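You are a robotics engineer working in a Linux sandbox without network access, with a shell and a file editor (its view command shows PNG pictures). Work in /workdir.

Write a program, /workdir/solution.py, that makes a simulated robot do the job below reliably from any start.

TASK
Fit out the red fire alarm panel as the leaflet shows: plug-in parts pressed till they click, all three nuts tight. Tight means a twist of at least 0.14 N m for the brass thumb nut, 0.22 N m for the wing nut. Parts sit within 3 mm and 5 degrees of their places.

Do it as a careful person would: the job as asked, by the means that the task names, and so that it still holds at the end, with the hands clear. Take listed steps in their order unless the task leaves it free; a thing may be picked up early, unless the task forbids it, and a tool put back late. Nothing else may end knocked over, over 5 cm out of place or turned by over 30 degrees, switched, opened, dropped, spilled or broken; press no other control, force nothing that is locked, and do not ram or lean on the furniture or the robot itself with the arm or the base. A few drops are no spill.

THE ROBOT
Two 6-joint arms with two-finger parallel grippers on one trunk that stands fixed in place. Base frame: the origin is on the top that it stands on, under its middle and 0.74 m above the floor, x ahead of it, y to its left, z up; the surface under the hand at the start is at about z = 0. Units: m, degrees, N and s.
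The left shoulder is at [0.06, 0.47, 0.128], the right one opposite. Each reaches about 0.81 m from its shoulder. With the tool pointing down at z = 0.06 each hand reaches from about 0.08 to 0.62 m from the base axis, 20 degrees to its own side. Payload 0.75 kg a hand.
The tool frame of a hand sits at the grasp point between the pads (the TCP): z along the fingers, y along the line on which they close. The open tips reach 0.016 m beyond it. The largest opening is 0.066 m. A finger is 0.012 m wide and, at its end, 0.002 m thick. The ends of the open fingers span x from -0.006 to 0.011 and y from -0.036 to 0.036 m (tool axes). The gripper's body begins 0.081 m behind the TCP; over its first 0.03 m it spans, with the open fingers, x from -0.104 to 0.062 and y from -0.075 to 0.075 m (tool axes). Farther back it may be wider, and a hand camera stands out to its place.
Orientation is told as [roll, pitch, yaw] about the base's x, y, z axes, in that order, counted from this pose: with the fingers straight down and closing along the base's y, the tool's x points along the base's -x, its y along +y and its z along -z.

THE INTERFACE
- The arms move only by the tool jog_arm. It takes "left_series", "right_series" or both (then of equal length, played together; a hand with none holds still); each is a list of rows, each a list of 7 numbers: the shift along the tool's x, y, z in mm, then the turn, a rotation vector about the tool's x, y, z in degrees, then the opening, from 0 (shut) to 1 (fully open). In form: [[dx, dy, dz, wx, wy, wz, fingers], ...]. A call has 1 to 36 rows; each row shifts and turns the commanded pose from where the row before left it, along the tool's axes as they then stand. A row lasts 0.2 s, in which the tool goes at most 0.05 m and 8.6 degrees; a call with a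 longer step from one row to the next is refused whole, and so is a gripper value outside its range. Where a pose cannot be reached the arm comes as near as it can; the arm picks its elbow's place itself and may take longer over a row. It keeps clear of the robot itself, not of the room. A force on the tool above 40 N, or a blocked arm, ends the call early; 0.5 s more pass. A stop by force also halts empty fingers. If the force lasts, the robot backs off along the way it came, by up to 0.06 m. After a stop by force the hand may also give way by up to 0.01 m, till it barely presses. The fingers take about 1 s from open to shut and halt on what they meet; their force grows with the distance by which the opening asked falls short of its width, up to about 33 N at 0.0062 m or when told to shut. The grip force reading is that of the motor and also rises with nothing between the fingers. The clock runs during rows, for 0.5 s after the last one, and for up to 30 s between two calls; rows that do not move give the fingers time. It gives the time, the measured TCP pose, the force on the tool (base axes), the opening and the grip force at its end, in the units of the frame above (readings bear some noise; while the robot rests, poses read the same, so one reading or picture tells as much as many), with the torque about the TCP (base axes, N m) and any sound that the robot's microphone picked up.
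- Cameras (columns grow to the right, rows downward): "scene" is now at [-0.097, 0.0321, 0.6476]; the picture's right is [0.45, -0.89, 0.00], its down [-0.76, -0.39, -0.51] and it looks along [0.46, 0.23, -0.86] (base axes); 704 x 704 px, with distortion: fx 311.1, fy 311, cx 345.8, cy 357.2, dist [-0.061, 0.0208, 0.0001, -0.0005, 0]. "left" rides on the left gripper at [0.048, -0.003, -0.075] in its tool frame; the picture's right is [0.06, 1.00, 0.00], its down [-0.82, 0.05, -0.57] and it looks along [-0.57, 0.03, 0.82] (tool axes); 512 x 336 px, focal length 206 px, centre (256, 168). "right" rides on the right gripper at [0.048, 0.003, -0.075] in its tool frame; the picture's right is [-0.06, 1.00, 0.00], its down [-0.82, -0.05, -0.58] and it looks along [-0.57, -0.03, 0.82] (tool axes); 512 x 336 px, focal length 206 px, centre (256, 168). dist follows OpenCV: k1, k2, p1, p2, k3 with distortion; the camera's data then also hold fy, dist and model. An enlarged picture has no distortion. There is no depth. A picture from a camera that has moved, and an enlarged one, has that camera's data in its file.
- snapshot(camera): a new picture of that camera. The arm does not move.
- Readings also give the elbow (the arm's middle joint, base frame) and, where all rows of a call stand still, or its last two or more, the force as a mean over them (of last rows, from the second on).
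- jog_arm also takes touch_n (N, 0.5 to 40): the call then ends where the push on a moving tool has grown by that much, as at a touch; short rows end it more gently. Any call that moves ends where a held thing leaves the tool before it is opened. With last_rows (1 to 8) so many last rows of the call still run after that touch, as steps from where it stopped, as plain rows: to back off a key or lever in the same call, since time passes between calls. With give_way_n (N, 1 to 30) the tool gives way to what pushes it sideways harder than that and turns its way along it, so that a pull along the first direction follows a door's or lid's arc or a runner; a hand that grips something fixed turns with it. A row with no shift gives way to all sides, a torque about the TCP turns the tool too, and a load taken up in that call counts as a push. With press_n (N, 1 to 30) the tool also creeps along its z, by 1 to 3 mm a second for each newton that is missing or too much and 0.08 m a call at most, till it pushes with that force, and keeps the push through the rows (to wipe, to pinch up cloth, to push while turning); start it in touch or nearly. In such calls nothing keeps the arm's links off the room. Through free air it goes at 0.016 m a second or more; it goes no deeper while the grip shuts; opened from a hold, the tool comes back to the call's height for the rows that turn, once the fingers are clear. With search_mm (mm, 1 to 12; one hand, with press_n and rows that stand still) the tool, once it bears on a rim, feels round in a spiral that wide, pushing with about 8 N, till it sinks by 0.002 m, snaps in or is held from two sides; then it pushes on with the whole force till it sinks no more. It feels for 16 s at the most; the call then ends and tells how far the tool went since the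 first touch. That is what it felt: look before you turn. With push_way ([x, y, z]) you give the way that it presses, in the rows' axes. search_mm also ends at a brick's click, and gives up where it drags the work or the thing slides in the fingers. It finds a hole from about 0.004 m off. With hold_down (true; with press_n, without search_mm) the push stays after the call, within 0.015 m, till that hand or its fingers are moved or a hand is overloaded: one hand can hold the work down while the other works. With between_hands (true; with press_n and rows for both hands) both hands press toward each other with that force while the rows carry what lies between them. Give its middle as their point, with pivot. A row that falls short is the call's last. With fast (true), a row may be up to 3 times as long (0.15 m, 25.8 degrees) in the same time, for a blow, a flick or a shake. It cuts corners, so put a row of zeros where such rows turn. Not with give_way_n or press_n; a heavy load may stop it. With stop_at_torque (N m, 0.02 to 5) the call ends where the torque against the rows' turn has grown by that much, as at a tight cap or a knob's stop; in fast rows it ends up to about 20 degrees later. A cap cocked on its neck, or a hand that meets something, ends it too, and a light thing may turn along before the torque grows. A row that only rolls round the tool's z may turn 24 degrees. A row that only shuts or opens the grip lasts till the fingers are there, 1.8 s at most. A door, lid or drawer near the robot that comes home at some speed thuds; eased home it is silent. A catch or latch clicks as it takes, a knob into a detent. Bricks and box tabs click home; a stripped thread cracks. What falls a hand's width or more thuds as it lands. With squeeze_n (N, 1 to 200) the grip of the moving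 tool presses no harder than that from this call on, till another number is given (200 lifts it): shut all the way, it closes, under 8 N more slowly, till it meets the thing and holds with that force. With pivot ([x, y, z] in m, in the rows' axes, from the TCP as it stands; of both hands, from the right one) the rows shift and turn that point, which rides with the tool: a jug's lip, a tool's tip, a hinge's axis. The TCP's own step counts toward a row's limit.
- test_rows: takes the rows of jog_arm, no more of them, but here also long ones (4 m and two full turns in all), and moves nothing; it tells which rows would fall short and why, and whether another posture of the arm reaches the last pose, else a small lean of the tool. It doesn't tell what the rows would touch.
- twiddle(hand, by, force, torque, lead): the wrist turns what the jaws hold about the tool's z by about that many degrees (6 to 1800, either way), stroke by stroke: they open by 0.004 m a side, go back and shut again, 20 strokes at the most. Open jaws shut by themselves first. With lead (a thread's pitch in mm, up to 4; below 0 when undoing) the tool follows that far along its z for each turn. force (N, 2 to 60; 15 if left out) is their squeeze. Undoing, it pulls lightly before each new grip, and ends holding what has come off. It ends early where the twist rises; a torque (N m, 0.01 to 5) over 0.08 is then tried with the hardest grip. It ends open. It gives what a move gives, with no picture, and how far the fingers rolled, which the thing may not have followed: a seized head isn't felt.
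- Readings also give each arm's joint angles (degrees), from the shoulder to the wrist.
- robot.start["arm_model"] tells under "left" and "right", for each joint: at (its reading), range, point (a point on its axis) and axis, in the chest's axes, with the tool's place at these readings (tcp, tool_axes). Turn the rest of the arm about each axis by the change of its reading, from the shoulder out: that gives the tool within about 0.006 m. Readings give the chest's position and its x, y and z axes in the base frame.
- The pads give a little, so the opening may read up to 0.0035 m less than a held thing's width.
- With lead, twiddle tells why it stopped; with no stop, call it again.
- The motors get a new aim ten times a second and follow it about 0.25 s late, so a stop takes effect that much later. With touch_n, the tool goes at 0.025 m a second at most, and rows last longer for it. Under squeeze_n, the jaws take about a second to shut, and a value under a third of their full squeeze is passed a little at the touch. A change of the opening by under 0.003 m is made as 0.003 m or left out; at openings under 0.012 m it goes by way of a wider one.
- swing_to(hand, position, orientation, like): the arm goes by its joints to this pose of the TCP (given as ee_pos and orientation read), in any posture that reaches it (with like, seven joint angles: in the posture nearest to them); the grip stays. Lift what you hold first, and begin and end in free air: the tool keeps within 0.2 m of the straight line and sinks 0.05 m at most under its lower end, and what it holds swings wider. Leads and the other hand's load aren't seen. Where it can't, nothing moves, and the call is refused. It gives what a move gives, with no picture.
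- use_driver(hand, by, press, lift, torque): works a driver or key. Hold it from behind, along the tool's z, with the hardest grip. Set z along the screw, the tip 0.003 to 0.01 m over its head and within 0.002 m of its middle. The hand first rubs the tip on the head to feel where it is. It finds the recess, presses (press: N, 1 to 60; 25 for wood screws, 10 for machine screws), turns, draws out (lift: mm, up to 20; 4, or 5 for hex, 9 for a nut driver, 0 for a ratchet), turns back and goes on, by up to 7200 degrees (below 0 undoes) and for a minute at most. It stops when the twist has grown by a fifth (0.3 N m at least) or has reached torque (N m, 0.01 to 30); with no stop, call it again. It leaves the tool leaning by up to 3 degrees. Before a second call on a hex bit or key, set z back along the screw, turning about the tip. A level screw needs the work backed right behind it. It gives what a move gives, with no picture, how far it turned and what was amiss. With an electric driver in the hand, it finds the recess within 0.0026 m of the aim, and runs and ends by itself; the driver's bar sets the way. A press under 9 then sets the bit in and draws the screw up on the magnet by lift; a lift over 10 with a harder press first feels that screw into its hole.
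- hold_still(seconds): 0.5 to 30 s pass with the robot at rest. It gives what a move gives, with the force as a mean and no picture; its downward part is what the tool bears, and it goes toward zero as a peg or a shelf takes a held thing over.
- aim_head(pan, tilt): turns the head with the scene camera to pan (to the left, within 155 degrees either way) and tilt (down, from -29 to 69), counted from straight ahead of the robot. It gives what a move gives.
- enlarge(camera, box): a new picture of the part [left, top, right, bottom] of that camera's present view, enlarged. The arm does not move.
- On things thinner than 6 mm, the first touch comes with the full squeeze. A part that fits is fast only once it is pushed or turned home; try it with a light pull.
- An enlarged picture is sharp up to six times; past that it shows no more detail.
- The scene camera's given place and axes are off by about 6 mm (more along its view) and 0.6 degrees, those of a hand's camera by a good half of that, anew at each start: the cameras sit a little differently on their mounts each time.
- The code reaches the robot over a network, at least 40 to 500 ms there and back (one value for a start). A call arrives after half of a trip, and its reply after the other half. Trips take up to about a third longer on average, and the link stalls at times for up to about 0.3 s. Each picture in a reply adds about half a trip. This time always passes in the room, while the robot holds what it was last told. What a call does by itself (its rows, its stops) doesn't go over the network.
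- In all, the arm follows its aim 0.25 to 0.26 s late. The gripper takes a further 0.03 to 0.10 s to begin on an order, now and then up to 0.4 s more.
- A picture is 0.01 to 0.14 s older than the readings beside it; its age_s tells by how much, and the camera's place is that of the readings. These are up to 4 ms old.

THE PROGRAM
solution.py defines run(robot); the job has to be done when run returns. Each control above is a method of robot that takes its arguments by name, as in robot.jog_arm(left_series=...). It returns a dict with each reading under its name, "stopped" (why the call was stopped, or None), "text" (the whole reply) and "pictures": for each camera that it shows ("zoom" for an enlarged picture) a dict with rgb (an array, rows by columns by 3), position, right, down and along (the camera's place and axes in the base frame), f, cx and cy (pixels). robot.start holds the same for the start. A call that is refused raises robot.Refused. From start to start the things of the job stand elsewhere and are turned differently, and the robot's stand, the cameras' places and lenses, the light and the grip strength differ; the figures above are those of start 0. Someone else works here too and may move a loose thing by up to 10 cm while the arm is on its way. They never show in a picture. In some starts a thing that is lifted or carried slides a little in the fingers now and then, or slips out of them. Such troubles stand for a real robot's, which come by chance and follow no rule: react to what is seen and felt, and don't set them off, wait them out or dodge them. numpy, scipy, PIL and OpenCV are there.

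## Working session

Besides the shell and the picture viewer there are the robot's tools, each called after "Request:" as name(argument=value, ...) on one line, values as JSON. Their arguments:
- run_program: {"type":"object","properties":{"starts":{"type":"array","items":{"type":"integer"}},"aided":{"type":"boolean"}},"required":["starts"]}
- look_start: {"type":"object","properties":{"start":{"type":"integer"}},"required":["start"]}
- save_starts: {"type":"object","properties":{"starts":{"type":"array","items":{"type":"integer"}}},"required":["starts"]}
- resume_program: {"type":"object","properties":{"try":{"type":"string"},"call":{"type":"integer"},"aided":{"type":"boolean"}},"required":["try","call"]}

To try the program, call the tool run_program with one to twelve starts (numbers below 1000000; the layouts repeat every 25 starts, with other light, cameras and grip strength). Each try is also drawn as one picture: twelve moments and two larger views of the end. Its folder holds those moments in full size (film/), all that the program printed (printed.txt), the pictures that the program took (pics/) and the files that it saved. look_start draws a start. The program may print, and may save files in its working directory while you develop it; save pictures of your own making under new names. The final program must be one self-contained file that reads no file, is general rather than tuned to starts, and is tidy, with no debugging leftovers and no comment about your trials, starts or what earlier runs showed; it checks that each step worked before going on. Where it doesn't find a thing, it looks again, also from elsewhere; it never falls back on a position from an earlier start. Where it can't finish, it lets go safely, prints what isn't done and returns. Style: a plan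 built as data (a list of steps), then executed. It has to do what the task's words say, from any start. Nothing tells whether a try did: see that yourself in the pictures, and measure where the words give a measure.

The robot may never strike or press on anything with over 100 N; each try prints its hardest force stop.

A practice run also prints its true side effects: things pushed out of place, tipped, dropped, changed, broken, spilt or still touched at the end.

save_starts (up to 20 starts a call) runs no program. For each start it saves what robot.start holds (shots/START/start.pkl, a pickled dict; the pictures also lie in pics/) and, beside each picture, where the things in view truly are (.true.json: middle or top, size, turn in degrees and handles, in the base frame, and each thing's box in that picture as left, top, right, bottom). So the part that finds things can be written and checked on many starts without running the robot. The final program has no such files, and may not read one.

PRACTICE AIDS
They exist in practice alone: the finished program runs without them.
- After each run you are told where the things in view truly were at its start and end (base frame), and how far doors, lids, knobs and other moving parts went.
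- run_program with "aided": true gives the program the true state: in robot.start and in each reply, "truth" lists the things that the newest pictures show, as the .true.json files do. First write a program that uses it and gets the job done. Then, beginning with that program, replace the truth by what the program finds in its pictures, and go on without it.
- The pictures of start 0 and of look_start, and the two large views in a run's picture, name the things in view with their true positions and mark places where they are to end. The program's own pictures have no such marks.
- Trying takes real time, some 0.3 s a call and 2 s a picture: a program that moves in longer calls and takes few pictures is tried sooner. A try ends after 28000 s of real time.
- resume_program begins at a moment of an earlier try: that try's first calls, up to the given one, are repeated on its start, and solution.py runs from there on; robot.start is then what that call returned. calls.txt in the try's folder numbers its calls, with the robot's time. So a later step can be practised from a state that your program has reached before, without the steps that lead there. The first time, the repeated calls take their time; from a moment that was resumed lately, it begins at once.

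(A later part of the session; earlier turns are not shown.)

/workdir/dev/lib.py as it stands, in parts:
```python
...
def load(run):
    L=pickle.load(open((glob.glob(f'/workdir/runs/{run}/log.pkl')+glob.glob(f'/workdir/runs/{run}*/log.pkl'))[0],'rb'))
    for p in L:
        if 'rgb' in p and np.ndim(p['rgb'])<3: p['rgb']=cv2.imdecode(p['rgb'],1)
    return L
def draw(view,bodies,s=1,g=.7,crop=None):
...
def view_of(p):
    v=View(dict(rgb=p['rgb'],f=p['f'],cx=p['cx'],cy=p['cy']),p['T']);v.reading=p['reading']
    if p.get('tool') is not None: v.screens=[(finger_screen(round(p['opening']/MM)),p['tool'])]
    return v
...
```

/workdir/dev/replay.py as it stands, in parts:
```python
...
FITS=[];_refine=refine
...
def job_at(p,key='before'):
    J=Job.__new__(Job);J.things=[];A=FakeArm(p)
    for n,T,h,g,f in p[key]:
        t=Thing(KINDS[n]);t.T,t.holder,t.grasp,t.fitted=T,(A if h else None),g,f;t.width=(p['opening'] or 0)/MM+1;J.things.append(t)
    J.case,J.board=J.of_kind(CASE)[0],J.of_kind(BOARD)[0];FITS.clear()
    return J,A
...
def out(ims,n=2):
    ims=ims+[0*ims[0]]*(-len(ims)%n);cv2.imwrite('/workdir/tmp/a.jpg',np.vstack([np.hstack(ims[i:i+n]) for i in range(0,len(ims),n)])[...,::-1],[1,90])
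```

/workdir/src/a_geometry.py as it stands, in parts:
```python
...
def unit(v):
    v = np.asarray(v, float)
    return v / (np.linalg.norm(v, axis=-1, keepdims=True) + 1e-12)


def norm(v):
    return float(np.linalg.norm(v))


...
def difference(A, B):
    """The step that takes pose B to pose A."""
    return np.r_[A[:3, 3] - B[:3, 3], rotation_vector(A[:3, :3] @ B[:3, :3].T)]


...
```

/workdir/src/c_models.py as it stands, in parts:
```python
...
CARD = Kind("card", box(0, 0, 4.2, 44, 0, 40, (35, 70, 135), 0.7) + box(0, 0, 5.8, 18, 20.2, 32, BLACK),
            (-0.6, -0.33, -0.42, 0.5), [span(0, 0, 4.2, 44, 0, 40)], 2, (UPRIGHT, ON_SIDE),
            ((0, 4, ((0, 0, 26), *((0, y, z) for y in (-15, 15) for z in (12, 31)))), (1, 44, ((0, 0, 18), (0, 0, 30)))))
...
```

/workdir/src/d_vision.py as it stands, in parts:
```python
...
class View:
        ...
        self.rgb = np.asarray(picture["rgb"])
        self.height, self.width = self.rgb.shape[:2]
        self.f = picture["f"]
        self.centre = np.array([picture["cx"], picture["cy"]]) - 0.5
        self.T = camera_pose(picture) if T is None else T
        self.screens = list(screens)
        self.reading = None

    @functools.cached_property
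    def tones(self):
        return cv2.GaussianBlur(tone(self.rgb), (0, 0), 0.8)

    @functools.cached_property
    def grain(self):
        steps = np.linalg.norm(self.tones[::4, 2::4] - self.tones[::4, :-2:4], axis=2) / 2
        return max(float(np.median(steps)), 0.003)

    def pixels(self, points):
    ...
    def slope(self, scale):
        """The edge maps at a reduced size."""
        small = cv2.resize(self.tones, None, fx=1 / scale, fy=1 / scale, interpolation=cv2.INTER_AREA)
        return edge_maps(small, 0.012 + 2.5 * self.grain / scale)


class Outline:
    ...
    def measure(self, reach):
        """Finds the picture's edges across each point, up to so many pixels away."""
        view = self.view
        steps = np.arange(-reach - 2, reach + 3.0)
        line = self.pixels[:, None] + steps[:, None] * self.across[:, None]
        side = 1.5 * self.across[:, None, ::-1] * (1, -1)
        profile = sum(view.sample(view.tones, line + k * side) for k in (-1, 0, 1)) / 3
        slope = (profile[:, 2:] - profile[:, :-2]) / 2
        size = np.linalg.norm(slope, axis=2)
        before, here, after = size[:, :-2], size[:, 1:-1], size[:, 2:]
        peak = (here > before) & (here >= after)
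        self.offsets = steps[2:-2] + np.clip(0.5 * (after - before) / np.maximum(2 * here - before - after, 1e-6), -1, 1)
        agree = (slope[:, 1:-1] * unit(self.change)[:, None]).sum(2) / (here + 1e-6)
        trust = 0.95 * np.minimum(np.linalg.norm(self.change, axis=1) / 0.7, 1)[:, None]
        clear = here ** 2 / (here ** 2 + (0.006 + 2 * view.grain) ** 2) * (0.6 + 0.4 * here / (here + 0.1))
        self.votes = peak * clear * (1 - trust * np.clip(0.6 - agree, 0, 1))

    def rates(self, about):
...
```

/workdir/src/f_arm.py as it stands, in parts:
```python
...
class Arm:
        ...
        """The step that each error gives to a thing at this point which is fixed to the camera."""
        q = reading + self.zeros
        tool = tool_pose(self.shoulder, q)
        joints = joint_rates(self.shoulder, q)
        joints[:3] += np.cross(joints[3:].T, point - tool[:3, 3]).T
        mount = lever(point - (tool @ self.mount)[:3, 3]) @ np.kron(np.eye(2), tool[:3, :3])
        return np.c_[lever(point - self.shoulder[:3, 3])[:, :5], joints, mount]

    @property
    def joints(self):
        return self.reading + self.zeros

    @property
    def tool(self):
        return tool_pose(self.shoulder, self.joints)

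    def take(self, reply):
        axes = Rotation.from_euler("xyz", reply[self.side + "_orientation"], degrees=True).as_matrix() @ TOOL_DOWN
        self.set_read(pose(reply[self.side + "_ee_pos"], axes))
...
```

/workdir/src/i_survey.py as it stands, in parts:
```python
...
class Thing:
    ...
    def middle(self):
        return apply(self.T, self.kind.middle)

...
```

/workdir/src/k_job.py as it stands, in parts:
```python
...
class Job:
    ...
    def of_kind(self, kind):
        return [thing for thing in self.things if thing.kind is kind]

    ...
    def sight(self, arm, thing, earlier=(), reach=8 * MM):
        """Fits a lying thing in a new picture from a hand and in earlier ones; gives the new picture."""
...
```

```bash
cd /workdir && cat src/k_job.py src/l_plan.py; cat dev/trace.py dev/e10.py dev/replay.py dev/show.py
```

```text
# ---------------------------------------------------------------------------
# The job: skills for one part at a time, and what to do when one of them fails.
# ---------------------------------------------------------------------------

SCENERY = (CASE, NEIGHBOUR, LEAFLET, BOARD, MAT, REST)
SEARCH_ORDER = (*SCENERY, STRAP, BATTERY, BATTERY, SUPPLY, DISPLAY, BLUE_PLUG, CARD, CARD, ORANGE_PLUG, YELLOW_PLUG, FUSE, FUSE,
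                THUMB_NUT, THUMB_NUT, WHITE_PLUG, BUZZER, RELAY, RELAY, WING_NUT)
FLIPS = (np.eye(4), turn(z=math.pi), turn(y=math.pi), turn(x=math.pi))


class Job:
    def __init__(self, robot):
        self.robot, self.head = robot, Head(robot)
        self.arms = [Arm(robot, side) for side in ("left", "right")]
        self.things = [Thing(kind) for kind in SEARCH_ORDER]
        self.case, self.board = self.of_kind(CASE)[0], self.of_kind(BOARD)[0]
        self.case.fitted, self.shunned = True, []

    def of_kind(self, kind):
        return [thing for thing in self.things if thing.kind is kind]

    def others(self, thing):
        return [other for other in self.things if other is not thing]

    def held_by(self, arm):
        return next((thing for thing in self.things if thing.holder is arm), None)

    # Moving ------------------------------------------------------------------

    def travel(self, arm, goal):
        thing, q = self.held_by(arm), joint_angles(arm.shoulder, goal)
        if np.isnan(q).any():
            raise Trouble(f"out of the {arm.side} arm's reach")
        arm.go(travel_path(arm, q, obstacles(self.things), blocks(thing.grasp, thing.kind.hull) if thing else None))

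    def park(self, arm):
        goal = pose((0.24, math.copysign(0.5, arm.shoulder[1, 3]), 0.3), TOOL_DOWN)
        if not arm.is_at(goal, 0.02):
            self.travel(arm, goal)

    def use(self, arm):
        """Clears the other arm away."""
        self.park(self.arms[1 - self.arms.index(arm)])
        return arm

    # Looking -----------------------------------------------------------------

    def survey(self, kinds=SEARCH_ORDER):
        """Checks from the head where the loose things are, and looks for those that are not there."""
        for arm in self.arms:
            self.park(arm)
        survey = Survey(self.head.survey(), self.things)
        loose = [t for t in self.things if t.kind in kinds and not t.holder and (t is self.case or not t.fitted)]
        for thing in placed(loose):
            if thing is not self.case:
                survey.confirm(thing)
        for anywhere in (False, True):
            for thing in loose:
                if thing.T is None:
                    survey.find(thing, survey.GOOD if anywhere or thing.kind in SCENERY else survey.SURE, anywhere)
        return survey

    def prepare(self):
        """Finds the case, calibrates the cameras and the arms on it, and then finds everything else."""
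        for arm in self.arms:
            arm.swing(arm.joints)
        views = self.survey(SCENERY[:3]).views
        if self.case.T is None:
            raise Trouble("the panel case is not in sight")
        calibration = Calibration([*self.arms, self.head], pose((*self.case.T[:2, 3], 0)) @ turn(z=heading(self.case.T)))
        for view in sorted(views, key=lambda v: norm(v.pixels(self.case.middle) - v.centre)):
            if view.inside(view.pixels(apply(calibration.case, CASE.shape.points))).mean() > 0.3:
                calibration.sight_case(self.head, view, CASE.shape)
        for arm in self.arms:
            self.calibrate(self.use(arm), calibration)
        self.case.T = calibration.case
        for thing in self.others(self.case):
            thing.T = None
        self.survey()

    def calibrate(self, arm, calibration):
        rng, tools = np.random.default_rng(0), []
        for yaw, pitch, roll, x, y, away in rng.uniform((-180, -35, -40, -50, -30, 220), (180, 45, 40, 50, 30, 400), (3000, 6)):
            R = turn(z=yaw * DEG) @ turn(y=pitch * DEG) @ turn(x=roll * DEG) @ pose(axes=TOOL_DOWN)
            target = apply(calibration.case, np.array([x, y, 20]) * MM)
            tools.append(pose(target) @ R @ pose(-arm.mount[:3, 3] - away * MM * np.array([-0.28, 0, 0.96])))
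        tools = np.array(tools)
        tools = tools[posture_cost(joint_angles(arm.shoulder, tools)) < 1]
        hands = blocks(tools, hand_boxes(0, 66))
        low, high = (hands[..., :3] - extents(hands)).min(1), (hands[..., :3] + extents(hands)).max(1)
        tools = tools[(low[:, 2] > 0.125) & (low[:, 0] > 0.08) & (high[:, 0] < 0.5)][:150]
        unseen = blocks(np.eye(4), spans([span(400, 0, 700, 2000, 0, 90)]))
        arm.jaws = FULL_OPENING
        for q in calibration.best_postures(arm, list(joint_angles(arm.shoulder, tools)), 7):
            arm.go(travel_path(arm, q, np.vstack([obstacles(self.things), unseen])))
            calibration.sight_case(arm, arm.look(), CASE.shape)
        views, openings = [], []
        for jaws in (0.05, 0.03, 0.012):
            arm.grip(jaws)
            views.append(arm.look(apply(arm.tool, (0, 0, 5 * MM)), 0.026))
            openings.append(arm.opening)
        calibration.sight_fingers(arm, views, openings)
        arm.jaws = FULL_OPENING

    def sight(self, arm, thing, earlier=(), reach=8 * MM):
        """Fits a lying thing in a new picture from a hand and in earlier ones; gives the new picture."""
        kind, others = thing.kind, bodies_near(self.others(thing), thing.middle)
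        view = arm.look(thing.middle, norm(kind.size) / 2 + reach + 8 * MM)
        tips = 3 * DEG if kind is BOARD or kind.size.max() < 0.07 else DEG
        stiffness = doubt((5 * MM, 5 * MM, 2 * MM), (tips, tips, 10 * DEG))
        spreads = (7, 3.5, 1.8, 1.0)

        def best(poses, keep):
            starts = [T for _, T in search(view, kind.shape, poses, reach, others, 0.6 * MM, keep)]
            return max((refine([*earlier, view], kind.shape, T, stiffness, others, spreads) for T in starts),
                       key=lambda f: f.score, default=Fit(thing.T))

        fit = refine([*earlier, view], kind.shape, thing.T, stiffness, others, spreads)
        if fit.score < 0.6 or not earlier:
            turns = (0,) if kind.turns > 2 else (0, -6, 6)
            poses = [nudged(thing.T, np.r_[0, 0, 0, 0, 0, a * DEG], thing.middle) for a in turns]
            fit = max(fit, best(poses, 2), key=lambda f: f.score - 0.03 * (f is not fit))
        if fit.score < 0.55 and kind.size.max() < 0.07 and not earlier:
            ground = ground_at(self.others(thing), thing.middle)
            poses = [kind.resting(turn(z=a * DEG) @ rest, *thing.middle[:2], ground) for rest in kind.rests
                     for a in range(0, 180 if kind.marked else 360, 12)]
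            anew = best(poses, 6)
            if anew.score > fit.score + 0.08:
                fit, thing.way_up_known = anew, not kind.marked
        if fit.score < 0.38:
            thing.not_at.append(thing.middle)
            thing.T = None
            raise Trouble(f"the {kind.name} is not where it was")
        thing.T = fit.T
        return view

    def examine(self, arm, thing, near):
        """Looks at a thing aslant, for its exact place, its way up and the places of its neighbours."""
        arm.jaws = FULL_OPENING
        self.travel(arm, viewpoint(arm, thing, self.others(thing), near))
        view = self.sight(arm, thing, reach=0.014)
        others = bodies_near(self.others(thing), thing.middle)
        if not thing.way_up_known:
            middle = pose(thing.kind.middle)
            ways = [thing.T @ middle @ flip @ inverse(middle) for flip in FLIPS]
            thing.T = max(ways, key=lambda T: mark_evidence(view, thing.kind.marked, T, others))
        thing.way_up_known, thing.examined = True, True
        wide = arm.look()
        for other in placed(self.others(thing)):
            if not other.fitted and clearance(thing.blocks[None] + np.r_[0, 0, 0, [0.04] * 3, [0] * 9], other.blocks)[0] < 0:
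                around = bodies_near(self.others(other), other.middle)
                for _, T in search(wide, other.kind.shape, [other.T], 5 * MM, around, keep=1):
                    fit = refine([wide], other.kind.shape, T, doubt((3 * MM, 3 * MM, MM), (DEG, DEG, 2 * DEG)), around, guess=other.T)
                    other.T = fit.T if fit.score > 0.5 and fit.count > 25 else other.T

    def sight_held(self, arm, thing, view):
        """Fits the held thing, which may have slid in the fingers."""
        kind, tool = thing.kind, arm.tool
        if not thing.width - 6 < arm.opening / MM < thing.width + 3:
            raise Trouble(f"the {kind.name} is not in the fingers")
        stiffness = doubt((2 * MM, 0.6 * MM, 2 * MM), (2 * DEG, 4 * DEG, 1.5 * DEG), tool)
        fit = refine([view], kind.shape, tool @ thing.grasp, stiffness, spreads=(5, 2.5, 1.3, 0.9))
        if fit.score < 0.6:
            pads = pose((PAD_MIDDLE, 0, TIP - 2 * MM))
            poses = [tool @ pads @ turn(y=a * DEG) @ inverse(pads) @ shift(z=z * MM) @ thing.grasp
                     for a in (0, -8, 8, -18, 18) for z in (0, 4, 8)]
            fits = [refine([view], kind.shape, T, stiffness, spreads=(4, 2, 1.3, 0.9))
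                    for _, T in search(view, kind.shape, poses, 5 * MM, grain=0.5 * MM, keep=4, level=False)]
            fit = max([fit, *fits], key=lambda f: f.score - 0.06 * (f is not fit))
        if fit.score > 0.3:
            thing.grasp = inverse(tool) @ fit.T
        return fit

    def sight_panel(self, views, base):
        """Fits the case or the board in close views, and moves all that is fitted along with it."""
        fitted = [t.body for t in self.things if t.fitted and t is not base and t is not self.case]
        stiffness = doubt((1.5 * MM, 1.5 * MM, 0.5 * MM), (0.15 * DEG, 0.15 * DEG, 0.5 * DEG))
        fit = refine(views, base.kind.shape, base.T, stiffness, fitted, (5, 2.5, 1.3, 0.9))
        if fit.score > 0.35 and fit.count > 30:
            step = fit.T @ inverse(base.T)
            for thing in self.things:
                thing.T = step @ thing.T if thing.fitted else thing.T
        return fit

    def look_at_held(self, arm, thing, beyond=0.0):
        middle = apply(shift(z=-beyond / 2) @ arm.tool @ thing.grasp, thing.kind.middle)
        view = arm.look(middle, norm(thing.kind.size) / 2 + beyond / 2 + 0.01)
        self.sight_held(arm, thing, view)
        view.screens.append((thing.kind.shape, arm.tool @ thing.grasp))
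        return view

    # Handling ----------------------------------------------------------------

    def pick(self, thing, route):
        """Takes a thing up, unless it turns out to lie otherwise than planned."""
        arm, planned = route.arm, thing.T

        def goal(rise=0.0):
            return shift(z=rise) @ thing.T @ inverse(route.grasp)

        arm.jaws = opening_for(route.width) * MM
        self.travel(arm, goal(HOVER))
        views = [self.sight(arm, thing)]
        moved = difference(thing.T @ pose(thing.kind.middle), planned @ pose(thing.kind.middle))
        if norm(moved[:3]) > 6 * MM or norm(moved[3:]) > 7 * DEG:
            return
        tips = apply(goal(), [(x * MM, 0, TIP) for x in (-1, 10)])[:, 2].min()
        above = min(apply(thing.T, thing.kind.corners)[:, 2].max() - tips + 3 * MM, HOVER - 5 * MM)
        arm.slide(goal(above))
        self.sight(arm, thing, views)
        arm.settle(goal(above), 0.9 * MM, tries=3)
        arm.slide(goal(), stride=0.012, learn=False)
        arm.settle(goal(), 0.9 * MM, tries=2, learn=False)
        self.shunned.append((arm, goal()))
        if not arm.is_at(goal(), 2.2 * MM):
            raise Trouble(f"the fingers did not get round the {thing.kind.name}")
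        miss = difference(inverse(arm.tool) @ thing.T, route.grasp) * (1, 0, 1, 0, 1, 0)
        arm.grip(0)
        thing.holder, thing.grasp, thing.width = arm, nudged(route.grasp, miss), route.width
        arm.slide(shift(z=HOVER) @ arm.tool, stride=0.015, learn=False)
        self.look_at_held(arm, thing)
        self.shunned.pop()

    def let_go(self, arm, thing, T):
        arm.grip(opening_for(thing.width) * MM)
        thing.T, thing.holder = T, None
        arm.slide(shift(z=HOVER) @ arm.tool, stride=0.015, learn=False)

    def set_down(self, thing, station):
        arm = thing.holder
        self.travel(arm, shift(z=HOVER) @ station @ inverse(thing.grasp))
        self.look_at_held(arm, thing)
        goal = station @ inverse(thing.grasp)
        arm.slide(shift(z=6 * MM) @ goal)
        arm.settle(shift(z=6 * MM) @ goal, 1.5 * MM, tries=2)
        arm.slide(shift(z=-2.5 * MM) @ goal, learn=False)
        self.let_go(arm, thing, shift(*(arm.tool @ thing.grasp)[:2, 3] - station[:2, 3]) @ station)

    def seat(self, step):
        return self.of_kind(step.base)[0].T @ shift(*np.multiply(step.place, MM))

    def align(self, thing, step, turned):
        """Brings a held part just over the mouth of its seat; gives the tool's pose for any height over the seat."""
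        arm, base, mouth = thing.holder, self.of_kind(step.base)[0], step.depth * MM

        def goal(height):
            return shift(z=height) @ self.seat(step) @ turned @ inverse(thing.grasp)

        self.travel(arm, goal(mouth + 0.022))
        views = [self.look_at_held(arm, thing, 0.03)]
        self.sight_panel(views, base)
        arm.slide(goal(mouth + 3 * MM))
        for _ in range(3):
            views[1:] = [self.look_at_held(arm, thing, 0.015)]
            self.sight_panel(views, base)
            bottom = (arm.tool @ thing.grasp)[:3, 3]
            near = arm.is_at(goal(mouth + 3 * MM), 1.5 * MM, bottom)
            if arm.settle(goal(mouth + 3 * MM), 0.45 * MM, bottom) and near:
                break
        return goal

    def insert(self, thing, step, turned):
        arm = thing.holder
        goal = self.align(thing, step, turned)

        def height():
            return (arm.tool @ thing.grasp)[2, 3] - self.seat(step)[2, 3]

        def below(rise=0.0):
            return shift(z=rise - height()) @ arm.tool

        arm.sounds.clear()
        arm.slide(goal(max(step.depth - 5, 0) * MM), stride=4 * MM, learn=False)
        arm.press(below(max(step.depth - 5, 0) * MM), 3)
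        if height() > (step.depth - 1.5) * MM:
            raise Trouble(f"the {thing.kind.name} did not enter its seat")
        force = 3
        for harder in step.forces:
            arm.press(below(), harder, force)
            force = harder
            if any("click" in sound for sound in arm.sounds):
                break
        arm.press(arm.tool, 0, force)
        self.let_go(arm, thing, self.seat(step) @ turned)
        thing.fitted = True

    # One step of the plan ----------------------------------------------------

    def route(self, step):
        """The best route for a part that will do for a step."""
        loose = [t for t in self.of_kind(step.kind) if not t.fitted and t.T is not None]
        loose = [t for t in loose if t.holder] or [t for t in loose if t.examined] or loose
        routes = [Route(self.arms, self.things, thing, self.seat(step), step.tilt_cost, self.shunned) for thing in loose]
        if not routes:
            raise Trouble(f"no {step.kind.name} is in sight")
        return min(routes, key=lambda route: route.cost)

    def advance(self, step):
        """Does the next piece of a step; tells whether the step is then done."""
        route = self.route(step)
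        thing = route.thing
        if not thing.examined:
            arm = route.arm if np.isfinite(route.cost) else min(self.arms, key=lambda a: norm(a.shoulder[:3, 3] - thing.middle))
            near = joint_angles(arm.shoulder, thing.T @ inverse(route.grasp)) if np.isfinite(route.cost) else arm.joints
            self.examine(self.use(arm), thing, near)
        elif not np.isfinite(route.cost):
            raise Trouble(f"no way to handle the {thing.kind.name}")
        elif not thing.holder:
            self.use(route.arm)
            self.pick(thing, route)
        elif route.station is not None:
            self.set_down(thing, route.next_pose())
        else:
            self.insert(thing, step, inverse(self.seat(step)) @ route.next_pose())
        return thing.fitted


# ---------------------------------------------------------------------------
# The plan, as the leaflet shows it. Places are millimetres in the frame of the case or the board.
# ---------------------------------------------------------------------------

Step = collections.namedtuple("Step", "kind base place depth forces twist tilt_cost", defaults=((4,), 0, 5))
TILL_IT_CLICKS = (10, 16, 22, 28, 33)

PLAN = [
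    Step(BOARD, CASE, (-20, 43, 16), 11),
    *(Step(THUMB_NUT, CASE, (x, y, 18), 9, twist=0.14) for x, y in STUDS),
    *(Step(plug, BOARD, (x, 36, 2), 8, TILL_IT_CLICKS)
      for plug, x in ((ORANGE_PLUG, -57), (BLUE_PLUG, -19), (YELLOW_PLUG, 19), (WHITE_PLUG, 57))),
    *(Step(CARD, BOARD, (x, -8, 2), 10, TILL_IT_CLICKS) for x in (-76, -42)),
    *(Step(RELAY, BOARD, (x, 2, 2), 6, TILL_IT_CLICKS) for x in (42, 74)),
    Step(BUZZER, BOARD, (60, -32, 2), 5.2, TILL_IT_CLICKS),
    *(Step(FUSE, BOARD, (x, -36, 2), 7, TILL_IT_CLICKS) for x in (-12, 24)),
    Step(DISPLAY, CASE, (113, -60, 36), 6, TILL_IT_CLICKS),
    Step(SUPPLY, CASE, (118, 52, 6), 10, TILL_IT_CLICKS),
    *(Step(BATTERY, CASE, (x, -62, 6), 10) for x in (-87, 23)),
    Step(STRAP, CASE, (*TALL_STUD, 59), 16),
    Step(WING_NUT, CASE, (*TALL_STUD, 71), 13, twist=0.22),
]

import pickle,time,traceback,resource
np.set_printoptions(precision=1,suppress=True,linewidth=220)
U=np.r_[[1000]*3,[1/DEG]*3];LOG=[];TR=open('trace.txt','w');CALLS=[0];JOB=[None]
def tr(*a): print(*a,file=TR,flush=True)
def save(): pickle.dump(LOG,open('log.pkl','wb'))
def state(): return [(t.kind.name,t.T,t.holder.side if t.holder else None,t.grasp,t.fitted) for t in JOB[0].things] if JOB[0] else []
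def wrap(owner,name,after=None,before=None):
    f=getattr(owner,name)
    def g(*a,**k):
        b=before(*a,**k) if before else None
        r=f(*a,**k)
        if after: after(r,b,*a,**k)
        return r
    setattr(owner,name,g)
def keep(view,b,arm,*a,**k):
    side=getattr(arm,'side','scene');view.no=len(LOG)
    LOG.append(dict(rgb=cv2.imencode('.jpg',view.rgb,[1,95])[1],f=view.f,cx=view.centre[0]+.5,cy=view.centre[1]+.5,T=view.T,reading=view.reading,side=side,
        tool=arm.tool if side!='scene' else None,opening=getattr(arm,'opening',None),before=state()))
wrap(Arm,'look',keep);wrap(Head,'look',keep)
def note(tag):
    LOG[-1]['tag']=tag;LOG[-1]['after']=state();return f'#{len(LOG)-1}'
def t_follow(r,b,A,path,push=None,**k):
    e=difference(A.tool,tool_pose(A.shoulder,path[-1]))*U
    tr(f"   {A.reply['clock']:.0f}s {A.side[0]} n={len(path)} d={difference(A.tool,b)[:3]*1000} err={e} F={A.force}",f'push={-push[-1][2]:.0f}' if push is not None else '',A.reply['stopped'] or '',[v for k,v in A.reply.items() if 'sound' in k or 'hear' in k] or '')
wrap(Arm,'follow',t_follow,lambda A,*a,**k:A.tool)
wrap(Arm,'grip',lambda r,b,A,j,**k:tr(f'   grip {j*1000:.0f} -> {A.opening*1000:.1f} {A.reply[A.side+"_gripper_force"]} moved {difference(A.tool,b)*U}',A.reply['stopped'] or ''),lambda A,*a,**k:A.tool)
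FITS=[];_refine=refine
def refine(*a,**k): FITS.append(_refine(*a,**k));return FITS[-1]
def mid(t,T): return T@pose(t.kind.middle)
wrap(Job,'sight',lambda r,b,J,A,t,*a,**k:tr('  sight',note('sight '+t.kind.name),[round(f.score,2) for f in FITS],difference(mid(t,t.T),mid(t,b))*U,'at',t.middle*1000,'low',round(apply(t.T,t.kind.corners)[:,2].min()*1000,1)),lambda J,A,t,*a,**k:(FITS.clear(),t.T)[1])
wrap(Job,'sight_held',lambda r,b,J,A,t,v:tr('  held',note('held '+t.kind.name),[round(f.score,2) for f in FITS],r.count,difference(t.grasp,b)*U,f'o={A.opening*1000:.1f}'),lambda J,A,t,v:(FITS.clear(),t.grasp)[1])
wrap(Job,'sight_panel',lambda r,b,J,v,base:tr('  panel',note('panel'),round(r.score,2),r.count,difference(r.T,b)*U),lambda J,v,base:base.T)
wrap(Job,'examine',lambda r,b,J,A,t,n:note('examined'))
_me=mark_evidence
def mark_evidence(*a): r=_me(*a);tr('   marks',round(r,3));return r
def t_route(r,b,J,step): tr(f' route {step.kind.name} {"".join(J.arms[a].side[0] for a,g in r.states)} cost {r.cost:.1f} w={r.width} cpu {time.process_time():.0f}')
wrap(Job,'route',t_route)
for n in('pick','set_down','insert','examine','park','survey','screw','recover'):
    if hasattr(Job,n): wrap(Job,n,None,lambda J,*a,n=n,**k:tr(' *',n) if n!='park' else None)
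wrap(Job,'survey',lambda r,b,J,*a,**k:tr(' survey',note('survey'),'missing',[t.kind.name for t in J.things if t.T is None][:6]))
wrap(Job,'__init__',lambda r,b,J,robot:JOB.__setitem__(0,J))
wrap(Calibration,'sight_case',lambda r,b,C,e,*a:tr('  cal',getattr(e,'side','head'),round(r.score,2),r.count))
wrap(Calibration,'sight_fingers',lambda r,b,C,A,*a:tr('  fingers',round(r.score,2),A.errors/np.r_[[MM]*3,[DEG]*8,[MM]*3,[DEG]*3]))
def finish(): save();print(f'cpu {time.process_time():.0f} s, {resource.getrusage(0).ru_maxrss//1024} MB')
def run(robot):
    J=Job(robot)
    try:
        J.prepare()
        for i in STEPS:
            step=PLAN[i];tr('STEP',i,step.kind.name)
            for _ in range(12):
                if J.advance(step): break
            save()
    except Exception: tr(traceback.format_exc());print(traceback.format_exc()[-300:])
    finish()
STEPS=[0,11,7,3,15,16]
exec(open('/workdir/dev/show.py').read().split("if __name__")[0])
FITS=[];_refine=refine
def refine(*a,**k): FITS.append(_refine(*a,**k));return FITS[-1]
U=np.r_[[1000]*3,[1/DEG]*3]
class FakeArm:
    def __init__(s,p): s.p=p;s.side=p['side'];s.tool=p['tool'];s.opening=p['opening']
    def look(s,*a,**k): return view_of(s.p)
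def job_at(p,key='before'):
    J=Job.__new__(Job);J.things=[];A=FakeArm(p)
    for n,T,h,g,f in p[key]:
        t=Thing(KINDS[n]);t.T,t.holder,t.grasp,t.fitted=T,(A if h else None),g,f;t.width=(p['opening'] or 0)/MM+1;J.things.append(t)
    J.case,J.board=J.of_kind(CASE)[0],J.of_kind(BOARD)[0];FITS.clear()
    return J,A
def central(J,p):
    v=view_of(p);return min([t for t in placed(J.things) if not t.fitted and t.kind not in(MAT,REST)],key=lambda t:norm(v.pixels(t.middle)-v.centre))
def out(ims,n=2):
    ims=ims+[0*ims[0]]*(-len(ims)%n);cv2.imwrite('/workdir/tmp/a.jpg',np.vstack([np.hstack(ims[i:i+n]) for i in range(0,len(ims),n)])[...,::-1],[1,90])
"""show.py RUN idx [idx..] [RUN idx..]; idx suffix: b=before state, n=no overlay; -> tmp/a.jpg"""
exec(open('/workdir/dev/lib.py').read())
KINDS={k.name:k for k in list(globals().values()) if isinstance(k,Kind)}
def bodies(p,key):
    out=[]
    for n,T,h,g,f in p.get(key,p['before']):
        if h==p['side'] and h: out.append((KINDS[n].shape,p['tool']@g))
        elif T is not None and not h and n not in('leaflet',): out.append((KINDS[n].shape,T))
    return out
def picture(p,mode=''):
    v=view_of(p);B=[] if 'n' in mode else [b for b in bodies(p,'before' if 'b' in mode else 'after') if v.inside(v.pixels(apply(b[1],b[0].points))).any()]
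    im=draw(v,B,1);return cv2.resize(im,(512,336)) if im.shape[0]!=336 and 's' not in mode else im
if __name__=='__main__':
    ims=[]
    for a in sys.argv[1:]:
        if 'start' in a: L=load(a);continue
        i=int(a.rstrip('bns'));im=picture(L[i],a);cv2.putText(im,a+' '+L[i].get('tag',''),(4,14),0,.5,(255,255,0));ims.append(im)
    n=2 if len(ims)<5 else 3;ims+=[0*ims[0]]*(-len(ims)%n)
    cv2.imwrite('/workdir/tmp/a.jpg',np.vstack([np.hstack(ims[i:i+n]) for i in range(0,len(ims),n)])[...,::-1],[1,90])
```

```bash
cd /workdir && cat dev/lib.py | head -60; sed -n '1,400p' runs/014_start4/trace.txt | cut -c1-170 | tail -110
```

```text
import sys,glob,pickle,time,os
os.environ.setdefault('OMP_NUM_THREADS','1')
for _f in sorted(glob.glob('/workdir/src/*.py')): exec(compile(open(_f).read(),_f,'exec'))
sys.path.insert(0,'/workdir/dev')
from mont import mont
np.set_printoptions(precision=3,suppress=True,linewidth=200)
def load(run):
    L=pickle.load(open((glob.glob(f'/workdir/runs/{run}/log.pkl')+glob.glob(f'/workdir/runs/{run}*/log.pkl'))[0],'rb'))
    for p in L:
        if 'rgb' in p and np.ndim(p['rgb'])<3: p['rgb']=cv2.imdecode(p['rgb'],1)
    return L
def draw(view,bodies,s=1,g=.7,crop=None):
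    im=(255*(view.rgb/255.)**g).astype('u1');im=cv2.resize(im,None,fx=s,fy=s,interpolation=cv2.INTER_CUBIC);allp=[]
    for i,(shape,T) in enumerate(bodies):
        o=Outline(view,shape,T,[b for j,b in enumerate(bodies) if j!=i],most=3000)
        if not len(o.points): continue
        o.measure(3);a=o.agreement(np.zeros(len(o.points)));allp.append(o.pixels)
        for p,k in zip((o.pixels+.5)*s-.5,a): cv2.circle(im,(int(round(p[0]*16)),int(round(p[1]*16))),12,(0,255,0) if k>.35 else (255,0,255),-1,cv2.LINE_AA,4)
    if crop and allp:
        c=(allp[0].min(0)+allp[0].max(0))/2*s;im=cv2.getRectSubPix(im,(crop,crop) if np.isscalar(crop) else crop,(float(round(c[0]))+.5,float(round(c[1]))+.5))
    return im
def bundle(build,params,groups,free=None,spreads=(3,2,1.5,1,1,.8),spacing=2.,hold=2.,stiff=None):
    """groups: list of [views,T]; refines params (mm) and each T."""
    free=list(free or params);p0=dict(params)
    for spread in spreads:
        cache={}
        def get(key):
            if key not in cache:
                bd=(lambda p:build(p,key)) if key is not None else build
                shape=Shape(bd(params),spacing);D=[]
                for k in free:
                    for e in (1e-4,-1e-4):
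                        s2=Shape(bd({**params,k:params[k]+e}),spacing)
                        if len(s2.points)==len(shape.points): D.append((s2.points-shape.points)/e);break
                    else: D.append(0*shape.points)
                cache[key]=shape,np.stack(D,-1)
            return cache[key]
        data=[]
        for g in groups:
            d=[]
            for v in g[0]:
                shape,D=get(getattr(v,'key',None));o=Outline(v,shape,g[1],getattr(v,'others',()),most=1500)
                if len(o.points)<6: continue
                o.measure(int(2.5*spread+2));J=o.rates(g[1][:3,3])
                d.append((o,np.c_[J,np.einsum('ni,nik->nk',J[:,:3]@g[1][:3,:3],D[o.index])]))
            data.append(d)
        n=len(free);dp=np.zeros(n);steps=np.zeros((len(groups),6));K=doubt(.02,.1) if stiff is None else stiff
        for it in range(5):
            H=np.eye(n)/hold**2;b=-np.array([params[k]-p0[k] for k in free])/hold**2;keep=[]
            for d,st in zip(data,steps):
                A=np.zeros((6+n,6+n));c=np.zeros(6+n);A[:6,:6]=K
                for o,J in d:
                    off,w=o.match(J@np.r_[st,dp],spread);w=w/(.5+spread)**2;A+=(J.T*w)@J;c+=J.T@(w*off)
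                Ai=np.linalg.inv(A[:6,:6]);H+=A[6:,6:]-A[6:,:6]@Ai@A[:6,6:];b+=c[6:]-A[6:,:6]@Ai@c[:6];keep.append((Ai,A[:6,6:],c[:6]))
            dp=np.linalg.solve(H,b);steps=np.array([Ai@(c-B@dp) for Ai,B,c in keep])
        for k,d in zip(free,dp): params[k]+=d
        for g,st in zip(groups,steps): g[1]=nudged(g[1],st)
    sd=np.sqrt(np.diag(np.linalg.inv(H)))
    print(' '.join(f'{k}={params[k]:.2f}'+(f'({s:.2f})' if s>.08 else '') for k,s in zip(free,sd)))
    return params
   grip 12 -> 11.9 0.0 moved [-0.1  0.1 -0.1  0.   0.  -0. ] 
  fingers 0.79 [-1.4  2.5 -1.8 -0.1 -0.1  0.7  0.2 -0.4 -3.5 -0.5  1.6  2.1 -2.5 -2.8 -0.   0.1 -0.1]
 * survey
   95s r n=20 d=[ -27.1 -522.3  128.6] err=[ 0.3  0.6 -1.   0.1 -0.1 -0.1] F=[ 8.1 -0.   5.8]   
 survey #39 missing []
STEP 0 circuit board
 route circuit board l cost 1.6 w=20 cpu 23
 * examine
   122s l n=24 d=[ -82.2 -259.8 -198.2] err=[-1.3  0.3 -2.1  0.2  0.3  0. ] F=[ 0.8 -0.3  5.8]   
  sight #40 [0.36, 0.65, 0.65] [-2.9 -6.8 12.3 -4.6  1.7 -1.7] at [ 73.7 236.3  24.2] low 2.0
 route circuit board l cost 1.6 w=20 cpu 24
 * pick
   124s l n=4 d=[-86.3  -4.2 -25.3] err=[ 1.4 -0.1 -0.5 -0.2 -0.2  0. ] F=[  2.9 -10.5  -0.1]   
  sight #42 [0.63, 0.62, 0.62] [ 0.4 -0.7 -0.7 -0.4 -0.3 -0. ] at [ 74.1 235.6  23.5] low 0.7
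   126s l n=3 d=[ -1.8  -0.1 -18.9] err=[-0.7  0.4 -0.5  0.3 -0.1 -0.1] F=[ 1.5 -0.9  6.5]   
  sight #43 [0.62] [0.  0.1 0.3 0.1 0.  0. ] at [ 74.1 235.7  23.9] low 1.1
   128s l n=4 d=[ -0.1   0.8 -20.3] err=[-0.9  1.1  0.6  0.2  0.2 -0. ] F=[-0.1 -0.8  6. ]   
   129s l n=1 d=[ 0.   0.2 -0.2] err=[-0.9  1.3  0.4  0.3  0.1 -0. ] F=[-1.  -0.3  6.5]   
   130s l n=1 d=[ 0.2 -0.4 -0.7] err=[-0.6  0.9 -0.2  0.3  0.2 -0. ] F=[ 1.7 -1.9  5. ]   
   grip 0 -> 19.1 31.8 moved [ 0.1 -0.2 -0.3 -0.2 -0.1  0. ] 
   133s l n=5 d=[ 0.1  2.7 42.4] err=[ 0.1  2.7  2.4 -0.3  0.1  0.2] F=[ 1.4  1.  -8.7]   
  held #44 [0.63] 713 [-0.3  0.1 -0.3  0.1 -0.1  0.1] o=19.1
 route circuit board l cost 0.6 w=20 cpu 25
 * insert
   137s l n=15 d=[ 327.5 -241.7    0. ] err=[ 1.1  1.   3.3 -0.1  0.2 -0.2] F=[-12.5  16.5  -4.3]   
  held #45 [0.67] 710 [ 0.1  0.  -0.1  0.1 -0.1 -0. ] o=19.1
  panel #45 0.6 382 [-0.5  0.7  0.3  0.1  0.1 -0.2]
   139s l n=3 d=[ -1.7  -0.3 -18.3] err=[-0.1  0.5  3.8 -0.2 -0.  -0. ] F=[ 3.1 -3.8  4. ]   
  held #46 [0.67] 710 [ 0.   0.  -0.  -0.1  0.1 -0. ] o=19.1
  panel #46 0.61 787 [ 0.1 -0.1  0.3 -0.1 -0.1 -0. ]
   140s l n=1 d=[-0.3 -0.1 -2.6] err=[-0.5  0.4  0.9  0.   0.1  0. ] F=[-0.4  1.3  3.5]   
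   141s l n=1 d=[ 0.   0.3 -2.7] err=[-0.4  0.7 -1.8  0.2  0.1  0.1] F=[ 3.6 -3.1  3.6]   
   142s l n=1 d=[ 0.5 -0.4  1.5] err=[ 0.   0.4 -0.3  0.1 -0.1 -0.1] F=[-2.5  5.3  0.5]   
  held #47 [0.67] 709 [-0.   0.  -0.  -0.  -0.1  0. ] o=19.1
  panel #47 0.6 768 [-0.1  0.1 -0.1 -0.  -0.   0. ]
   144s l n=3 d=[-0.  -0.7 -3.9] err=[ 0.  -0.5  3.9 -0.2 -0.4  0.1] F=[-0.6  2.7  9.5]   
   145s l n=1 d=[-0.3  0.5 -9.8] err=[-0.3  0.5 -5.8  0.4  0.3  0.1] F=[ 1.4 -0.7  5.5] push=3  
   146s l n=1 d=[ 0.2 -0.1 -0.5] err=[ 0.2 -0.1 -0.3  0.  -0.   0. ] F=[-6.7  8.9  3.1] push=4  
   147s l n=1 d=[-0.3 -0.1 -0.1] err=[-0.3 -0.1 -0.1 -0.1  0.1  0.2] F=[-4.1  6.   0.1] push=0  
   grip 27 -> 27.1 0.0 moved [-0.5 -0.6 -1.2 -0.2  0.   0. ] 
   150s l n=5 d=[-0.3  1.5 36.2] err=[-0.3  1.5 -3.8  0.3  0.1 -0. ] F=[ 0.2 -0.3 -7.3]   
STEP 11 buzzer
 route buzzer r cost 1.1 w=22 cpu 26
   155s l n=18 d=[-153.1  503.2  222.1] err=[ 3.6  0.5  0.5  0.3 -0.3  0.1] F=[7.9 0.6 6. ]   
 * examine
   158s r n=13 d=[  86.5  253.5 -246.7] err=[-1.3 -0.3 -2.5 -0.1  0.3 -0.2] F=[2.1 0.9 5.5]   
  sight #48 [0.73, 0.73, 0.2] [ 0.6  0.5 -0.7  0.9  0.6  1.4] at [ 329.2 -197.8    7.2] low -0.9
   marks 0.1
   marks 0.1
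   marks 0.0
   marks 0.0
 route buzzer r cost 1.1 w=22 cpu 27
 * pick
   160s r n=3 d=[ 3.8 51.6 11.5] err=[ 1.4 -0.6  0.5 -0.1 -0.  -0.2] F=[-8.3 -8.5 -1.3]   
  sight #50 [0.73, 0.74, 0.73] [-0.  -0.8 -0.1 -0.9  0.1 -0.5] at [ 329.2 -198.5    7.2] low -1.0
   162s r n=4 d=[ -0.8   1.1 -28.9] err=[ 0.6  1.   0.6  0.3 -0.1  0.4] F=[2.6 1.3 5.7]   
  sight #51 [0.73] [ 0.  -0.   0.1 -0.5 -0.2 -1.3] at [ 329.2 -198.6    7.2] low -1.0
   163s r n=1 d=[-1.5 -2.1 -2. ] err=[-1.  -1.2 -1.4 -0.3  0.3 -0.1] F=[-1.4 -2.8  1.4]   
   164s r n=1 d=[0.2 1.3 0.9] err=[-0.7  0.1 -0.5 -0.2 -0.2 -0.1] F=[-7.  -8.7 -0.8]   
   165s r n=3 d=[ 1.3  0.9 -9.8] err=[ 0.5  1.   0.7 -0.1 -0.1  0.2] F=[2.2 2.6 5.1]   
   166s r n=1 d=[-0.1 -0.1 -0.3] err=[ 0.4  0.9  0.6 -0.  -0.2  0.2] F=[1.2 2.3 5.6]   
   166s r n=1 d=[-0.1 -0.2 -0.2] err=[ 0.3  0.7  0.4 -0.  -0.2  0.2] F=[1.4 2.  5. ]   
   grip 0 -> 20.5 32.0 moved [-0.1  0.3 -0.   0.1 -0.  -0.2] 
   169s r n=5 d=[-0.4 -1.  39.7] err=[-0.4 -1.  -0.3 -0.1  0.  -0.4] F=[-0.5 -0.6 -7.8]   
  held #52 [0.72] 40 [ 0.3  0.  -0.   0.   0.3  0. ] o=20.5
 route buzzer r cost 0.7 w=22 cpu 27
 * insert
   172s r n=7 d=[ 34.3 133.9   5.5] err=[-0.5 -3.3 -1.4  0.1 -0.3 -0.2] F=[ -9.6 -13.2  -2.1]   
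  held #53 [0.73] 40 [ 0.2 -0.  -0.4  0.1  0.2  0. ] o=20.5
  panel #53 0.64 537 [ 0.1 -1.9 -0.2  0.2 -0.2  0.3]
   174s r n=3 d=[  1.    1.4 -16.6] err=[ 0.3  0.1  1.9 -0.1 -0.3  0.1] F=[-0.6  0.2  4.1]   
  held #54 [0.73] 40 [ 0.1  0.  -0.3 -0.1 -0.4 -0. ] o=20.5
  panel #54 0.65 878 [ 0.1  0.   0.1  0.1 -0.1  0. ]
   175s r n=1 d=[-0.3  0.1 -1.6] err=[ 0.1  0.1  0.7 -0.   0.   0.1] F=[-3.1 -3.7  3.1]   
   176s r n=3 d=[ 0.3  1.1 -6.4] err=[ 0.4  1.2  2.3  0.3 -0.1  0.1] F=[2.8 2.5 5.5]   
   177s r n=1 d=[ 0.  -0.2 -1.4] err=[ 0.  -0.2  0.8 -0.1 -0.   0. ] F=[ 3.5  2.9 12.2] push=3  
   178s r n=2 d=[-0.1  0.3 -1.5] err=[-0.1  0.3 -0.4 -0.2  0.  -0. ] F=[ -5.7 -10.   18.2] push=10  ['snap']
   180s r n=2 d=[ 0.   0.2 -0.1] err=[ 0.   0.2 -0.5 -0.2  0.1 -0.1] F=[ -6.  -10.4  24.2] push=16  
   181s r n=2 d=[ 0.1  0.2 -0.3] err=[ 0.1  0.2 -0.8 -0.5  0.3  0.1] F=[-3.1 -5.7 32.1] push=22  
   183s r n=2 d=[-0.1 -0.1  0.1] err=[-0.1 -0.1 -0.7 -0.   0.1 -0. ] F=[ -9.9 -13.5  29.2] push=28  
   184s r n=1 d=[ 0.3 -0.5 -2.1] err=[ 0.3 -0.5 -2.8 -0.3  0.1  0.1] F=[-1.1 -2.4 35.5] push=33  
   186s r n=6 d=[0.3 0.8 1.4] err=[ 0.3  0.8  1.4 -0.2  0.3 -0. ] F=[-6.  -9.9 -6.8] push=0  
   grip 29 -> 29.4 0.0 moved [ 0.4  2.9  2.8  0.5 -0.2 -0.1] 
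   189s r n=5 d=[ 0.8  0.7 36.6] err=[ 0.8  0.7 -3.4 -0.3  0.2 -0.1] F=[-0.6 -2.  -8.4]   
STEP 7 card
 route card r cost 3.0 w=44 cpu 28
 * examine
   193s r n=13 d=[   7.1 -255.6    0. ] err=[ 1.6  1.1  0.9  0.1  0.4 -0.1] F=[11.5  6.2 -0.6]   
  sight #55 [0.3, 0.57, 0.57] [0.3 4.7 0.6 0.3 0.3 0.5] at [ 422.4 -292.2   26.5] low 6.4
 route card r cost 3.1 w=44 cpu 29
 * pick
   197s r n=14 d=[49.4 30.8  6.5] err=[ 0.3  3.7  0.4  0.5 -0.1 -0.1] F=[2.2 1.2 4.8]   
Traceback (most recent call last):
  File "solution.py", line 2035, in run
    if J.advance(step): break
       ~~~~~~~~~^^^^^^
  File "solution.py", line 1953, in advance
    self.pick(thing, route)
    ~~~~~~~~~^^^^^^^^^^^^^^
  File "solution.py", line 1994, in g
    r=f(*a,**k)
  File "solution.py", line 1846, in pick
    views = [self.sight(arm, thing)]
             ~~~~~~~~~~^^^^^^^^^^^^
  File "solution.py", line 1994, in g
    r=f(*a,**k)
  File "solution.py", line 1776, in sight
    raise Trouble(f"the {kind.name} is not where it was")
<run_path>.Trouble: the card is not where it was
```

View /workdir/start0/pics/000_scene.png

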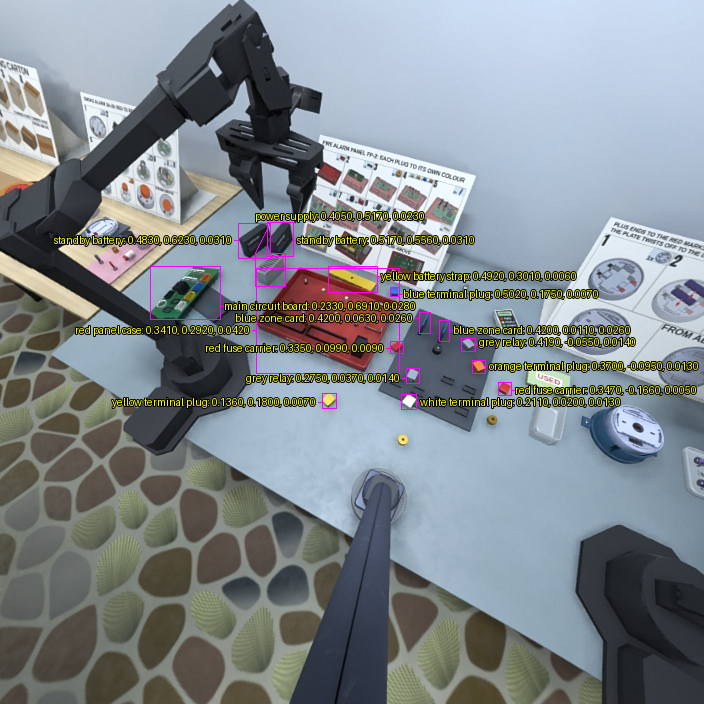

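```bash
cd /workdir && python3 dev/show.py 014_start4 55 56 57b 57n
```

```text
(no output)
```

View /workdir/tmp/a.jpg

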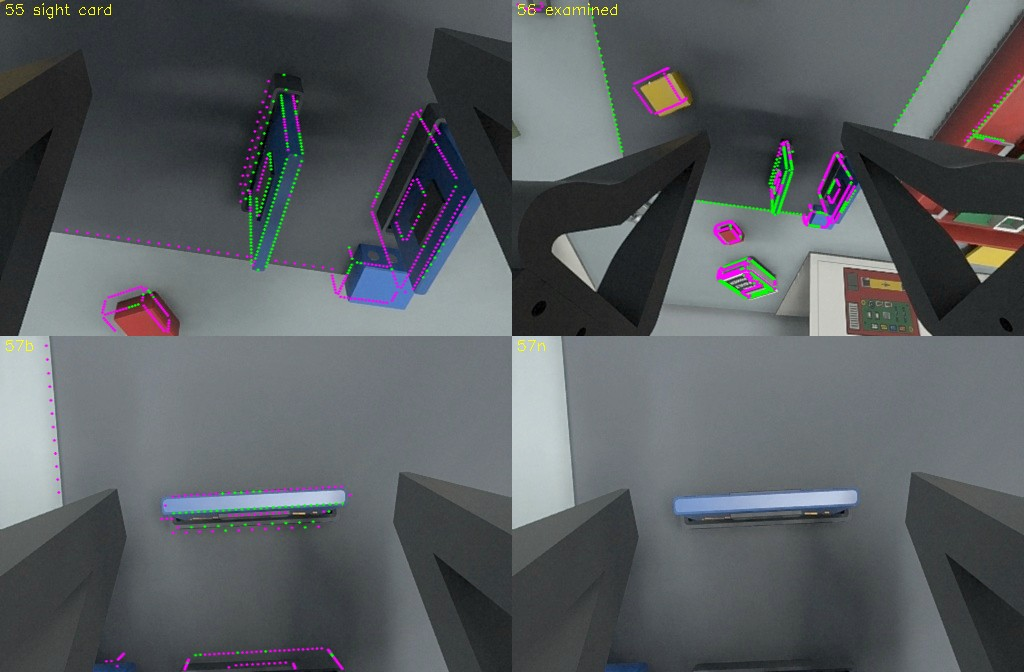

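```bash
cd /workdir && python3 - <<'E'
import re
def sub(f,a,b,n=1):
    s=open(f).read();assert a in s,(f,a);open(f,'w').write(s.replace(a,b,n))
d='src/d_vision.py'
sub(d,'''    @functools.cached_property
    def tones(self):''','''    @property
    @functools.lru_cache(maxsize=4)
    def tones(self):''')
sub(d,'''        agree = (slope[:, 1:-1] * unit(self.change)[:, None]).sum(2) / (here + 1e-6)
''','''        agree = (slope[:, 1:-1] * unit(self.change)[:, None]).sum(2) / (here + 1e-6)
        hue = self.change - self.change.mean(1, keepdims=True)
        despite_glare = (slope[:, 1:-1] * unit(hue)[:, None]).sum(2) / (0.35 * here + 0.01)
        agree = np.where(np.linalg.norm(hue, axis=1, keepdims=True) > 0.3, np.maximum(agree, despite_glare), agree)
''')
E
cat > dev/ed.py <<'E'
def sub(f,a,b):
    f='/workdir/'+(f if '/' in f else __import__('glob').glob('src/'+f+'_*.py',root_dir='/workdir')[0]);s=open(f).read();assert s.count(a)==1,(f,a,s.count(a));open(f,'w').write(s.replace(a,b))
def between(f,a,b,new):
    """replaces from a up to (not including) b"""
    f='/workdir/'+(f if '/' in f else __import__('glob').glob('src/'+f+'_*.py',root_dir='/workdir')[0]);s=open(f).read();assert s.count(a)==1,(f,a,s.count(a));i=s.index(a);j=s.index(b,i+1) if b else len(s);open(f,'w').write(s[:i]+new+s[j:])
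E
cat > tmp/r1.py <<'E'
exec(open('/workdir/dev/replay.py').read())
L=load('014_start4');p=L[57];J,A=job_at(p)
for t in J.of_kind(CARD): print(t.middle)
t=min(J.of_kind(CARD),key=lambda t:t.middle[1]);T0=t.T
J.sight(A,t);print([round(f.score,2) for f in FITS],difference(t.T,T0)*U)
out([draw(view_of(p),[t.body],2)],1)
E
python3 tmp/r1.py
```

```text
[ 0.422 -0.292  0.027]
[ 0.424 -0.245  0.026]
[0.48, 0.27, 0.31, 0.25, 0.25, 0.31, 0.31, 0.34, 0.34] [ 0.623  2.4   -1.463  3.344  0.504  0.128]
```

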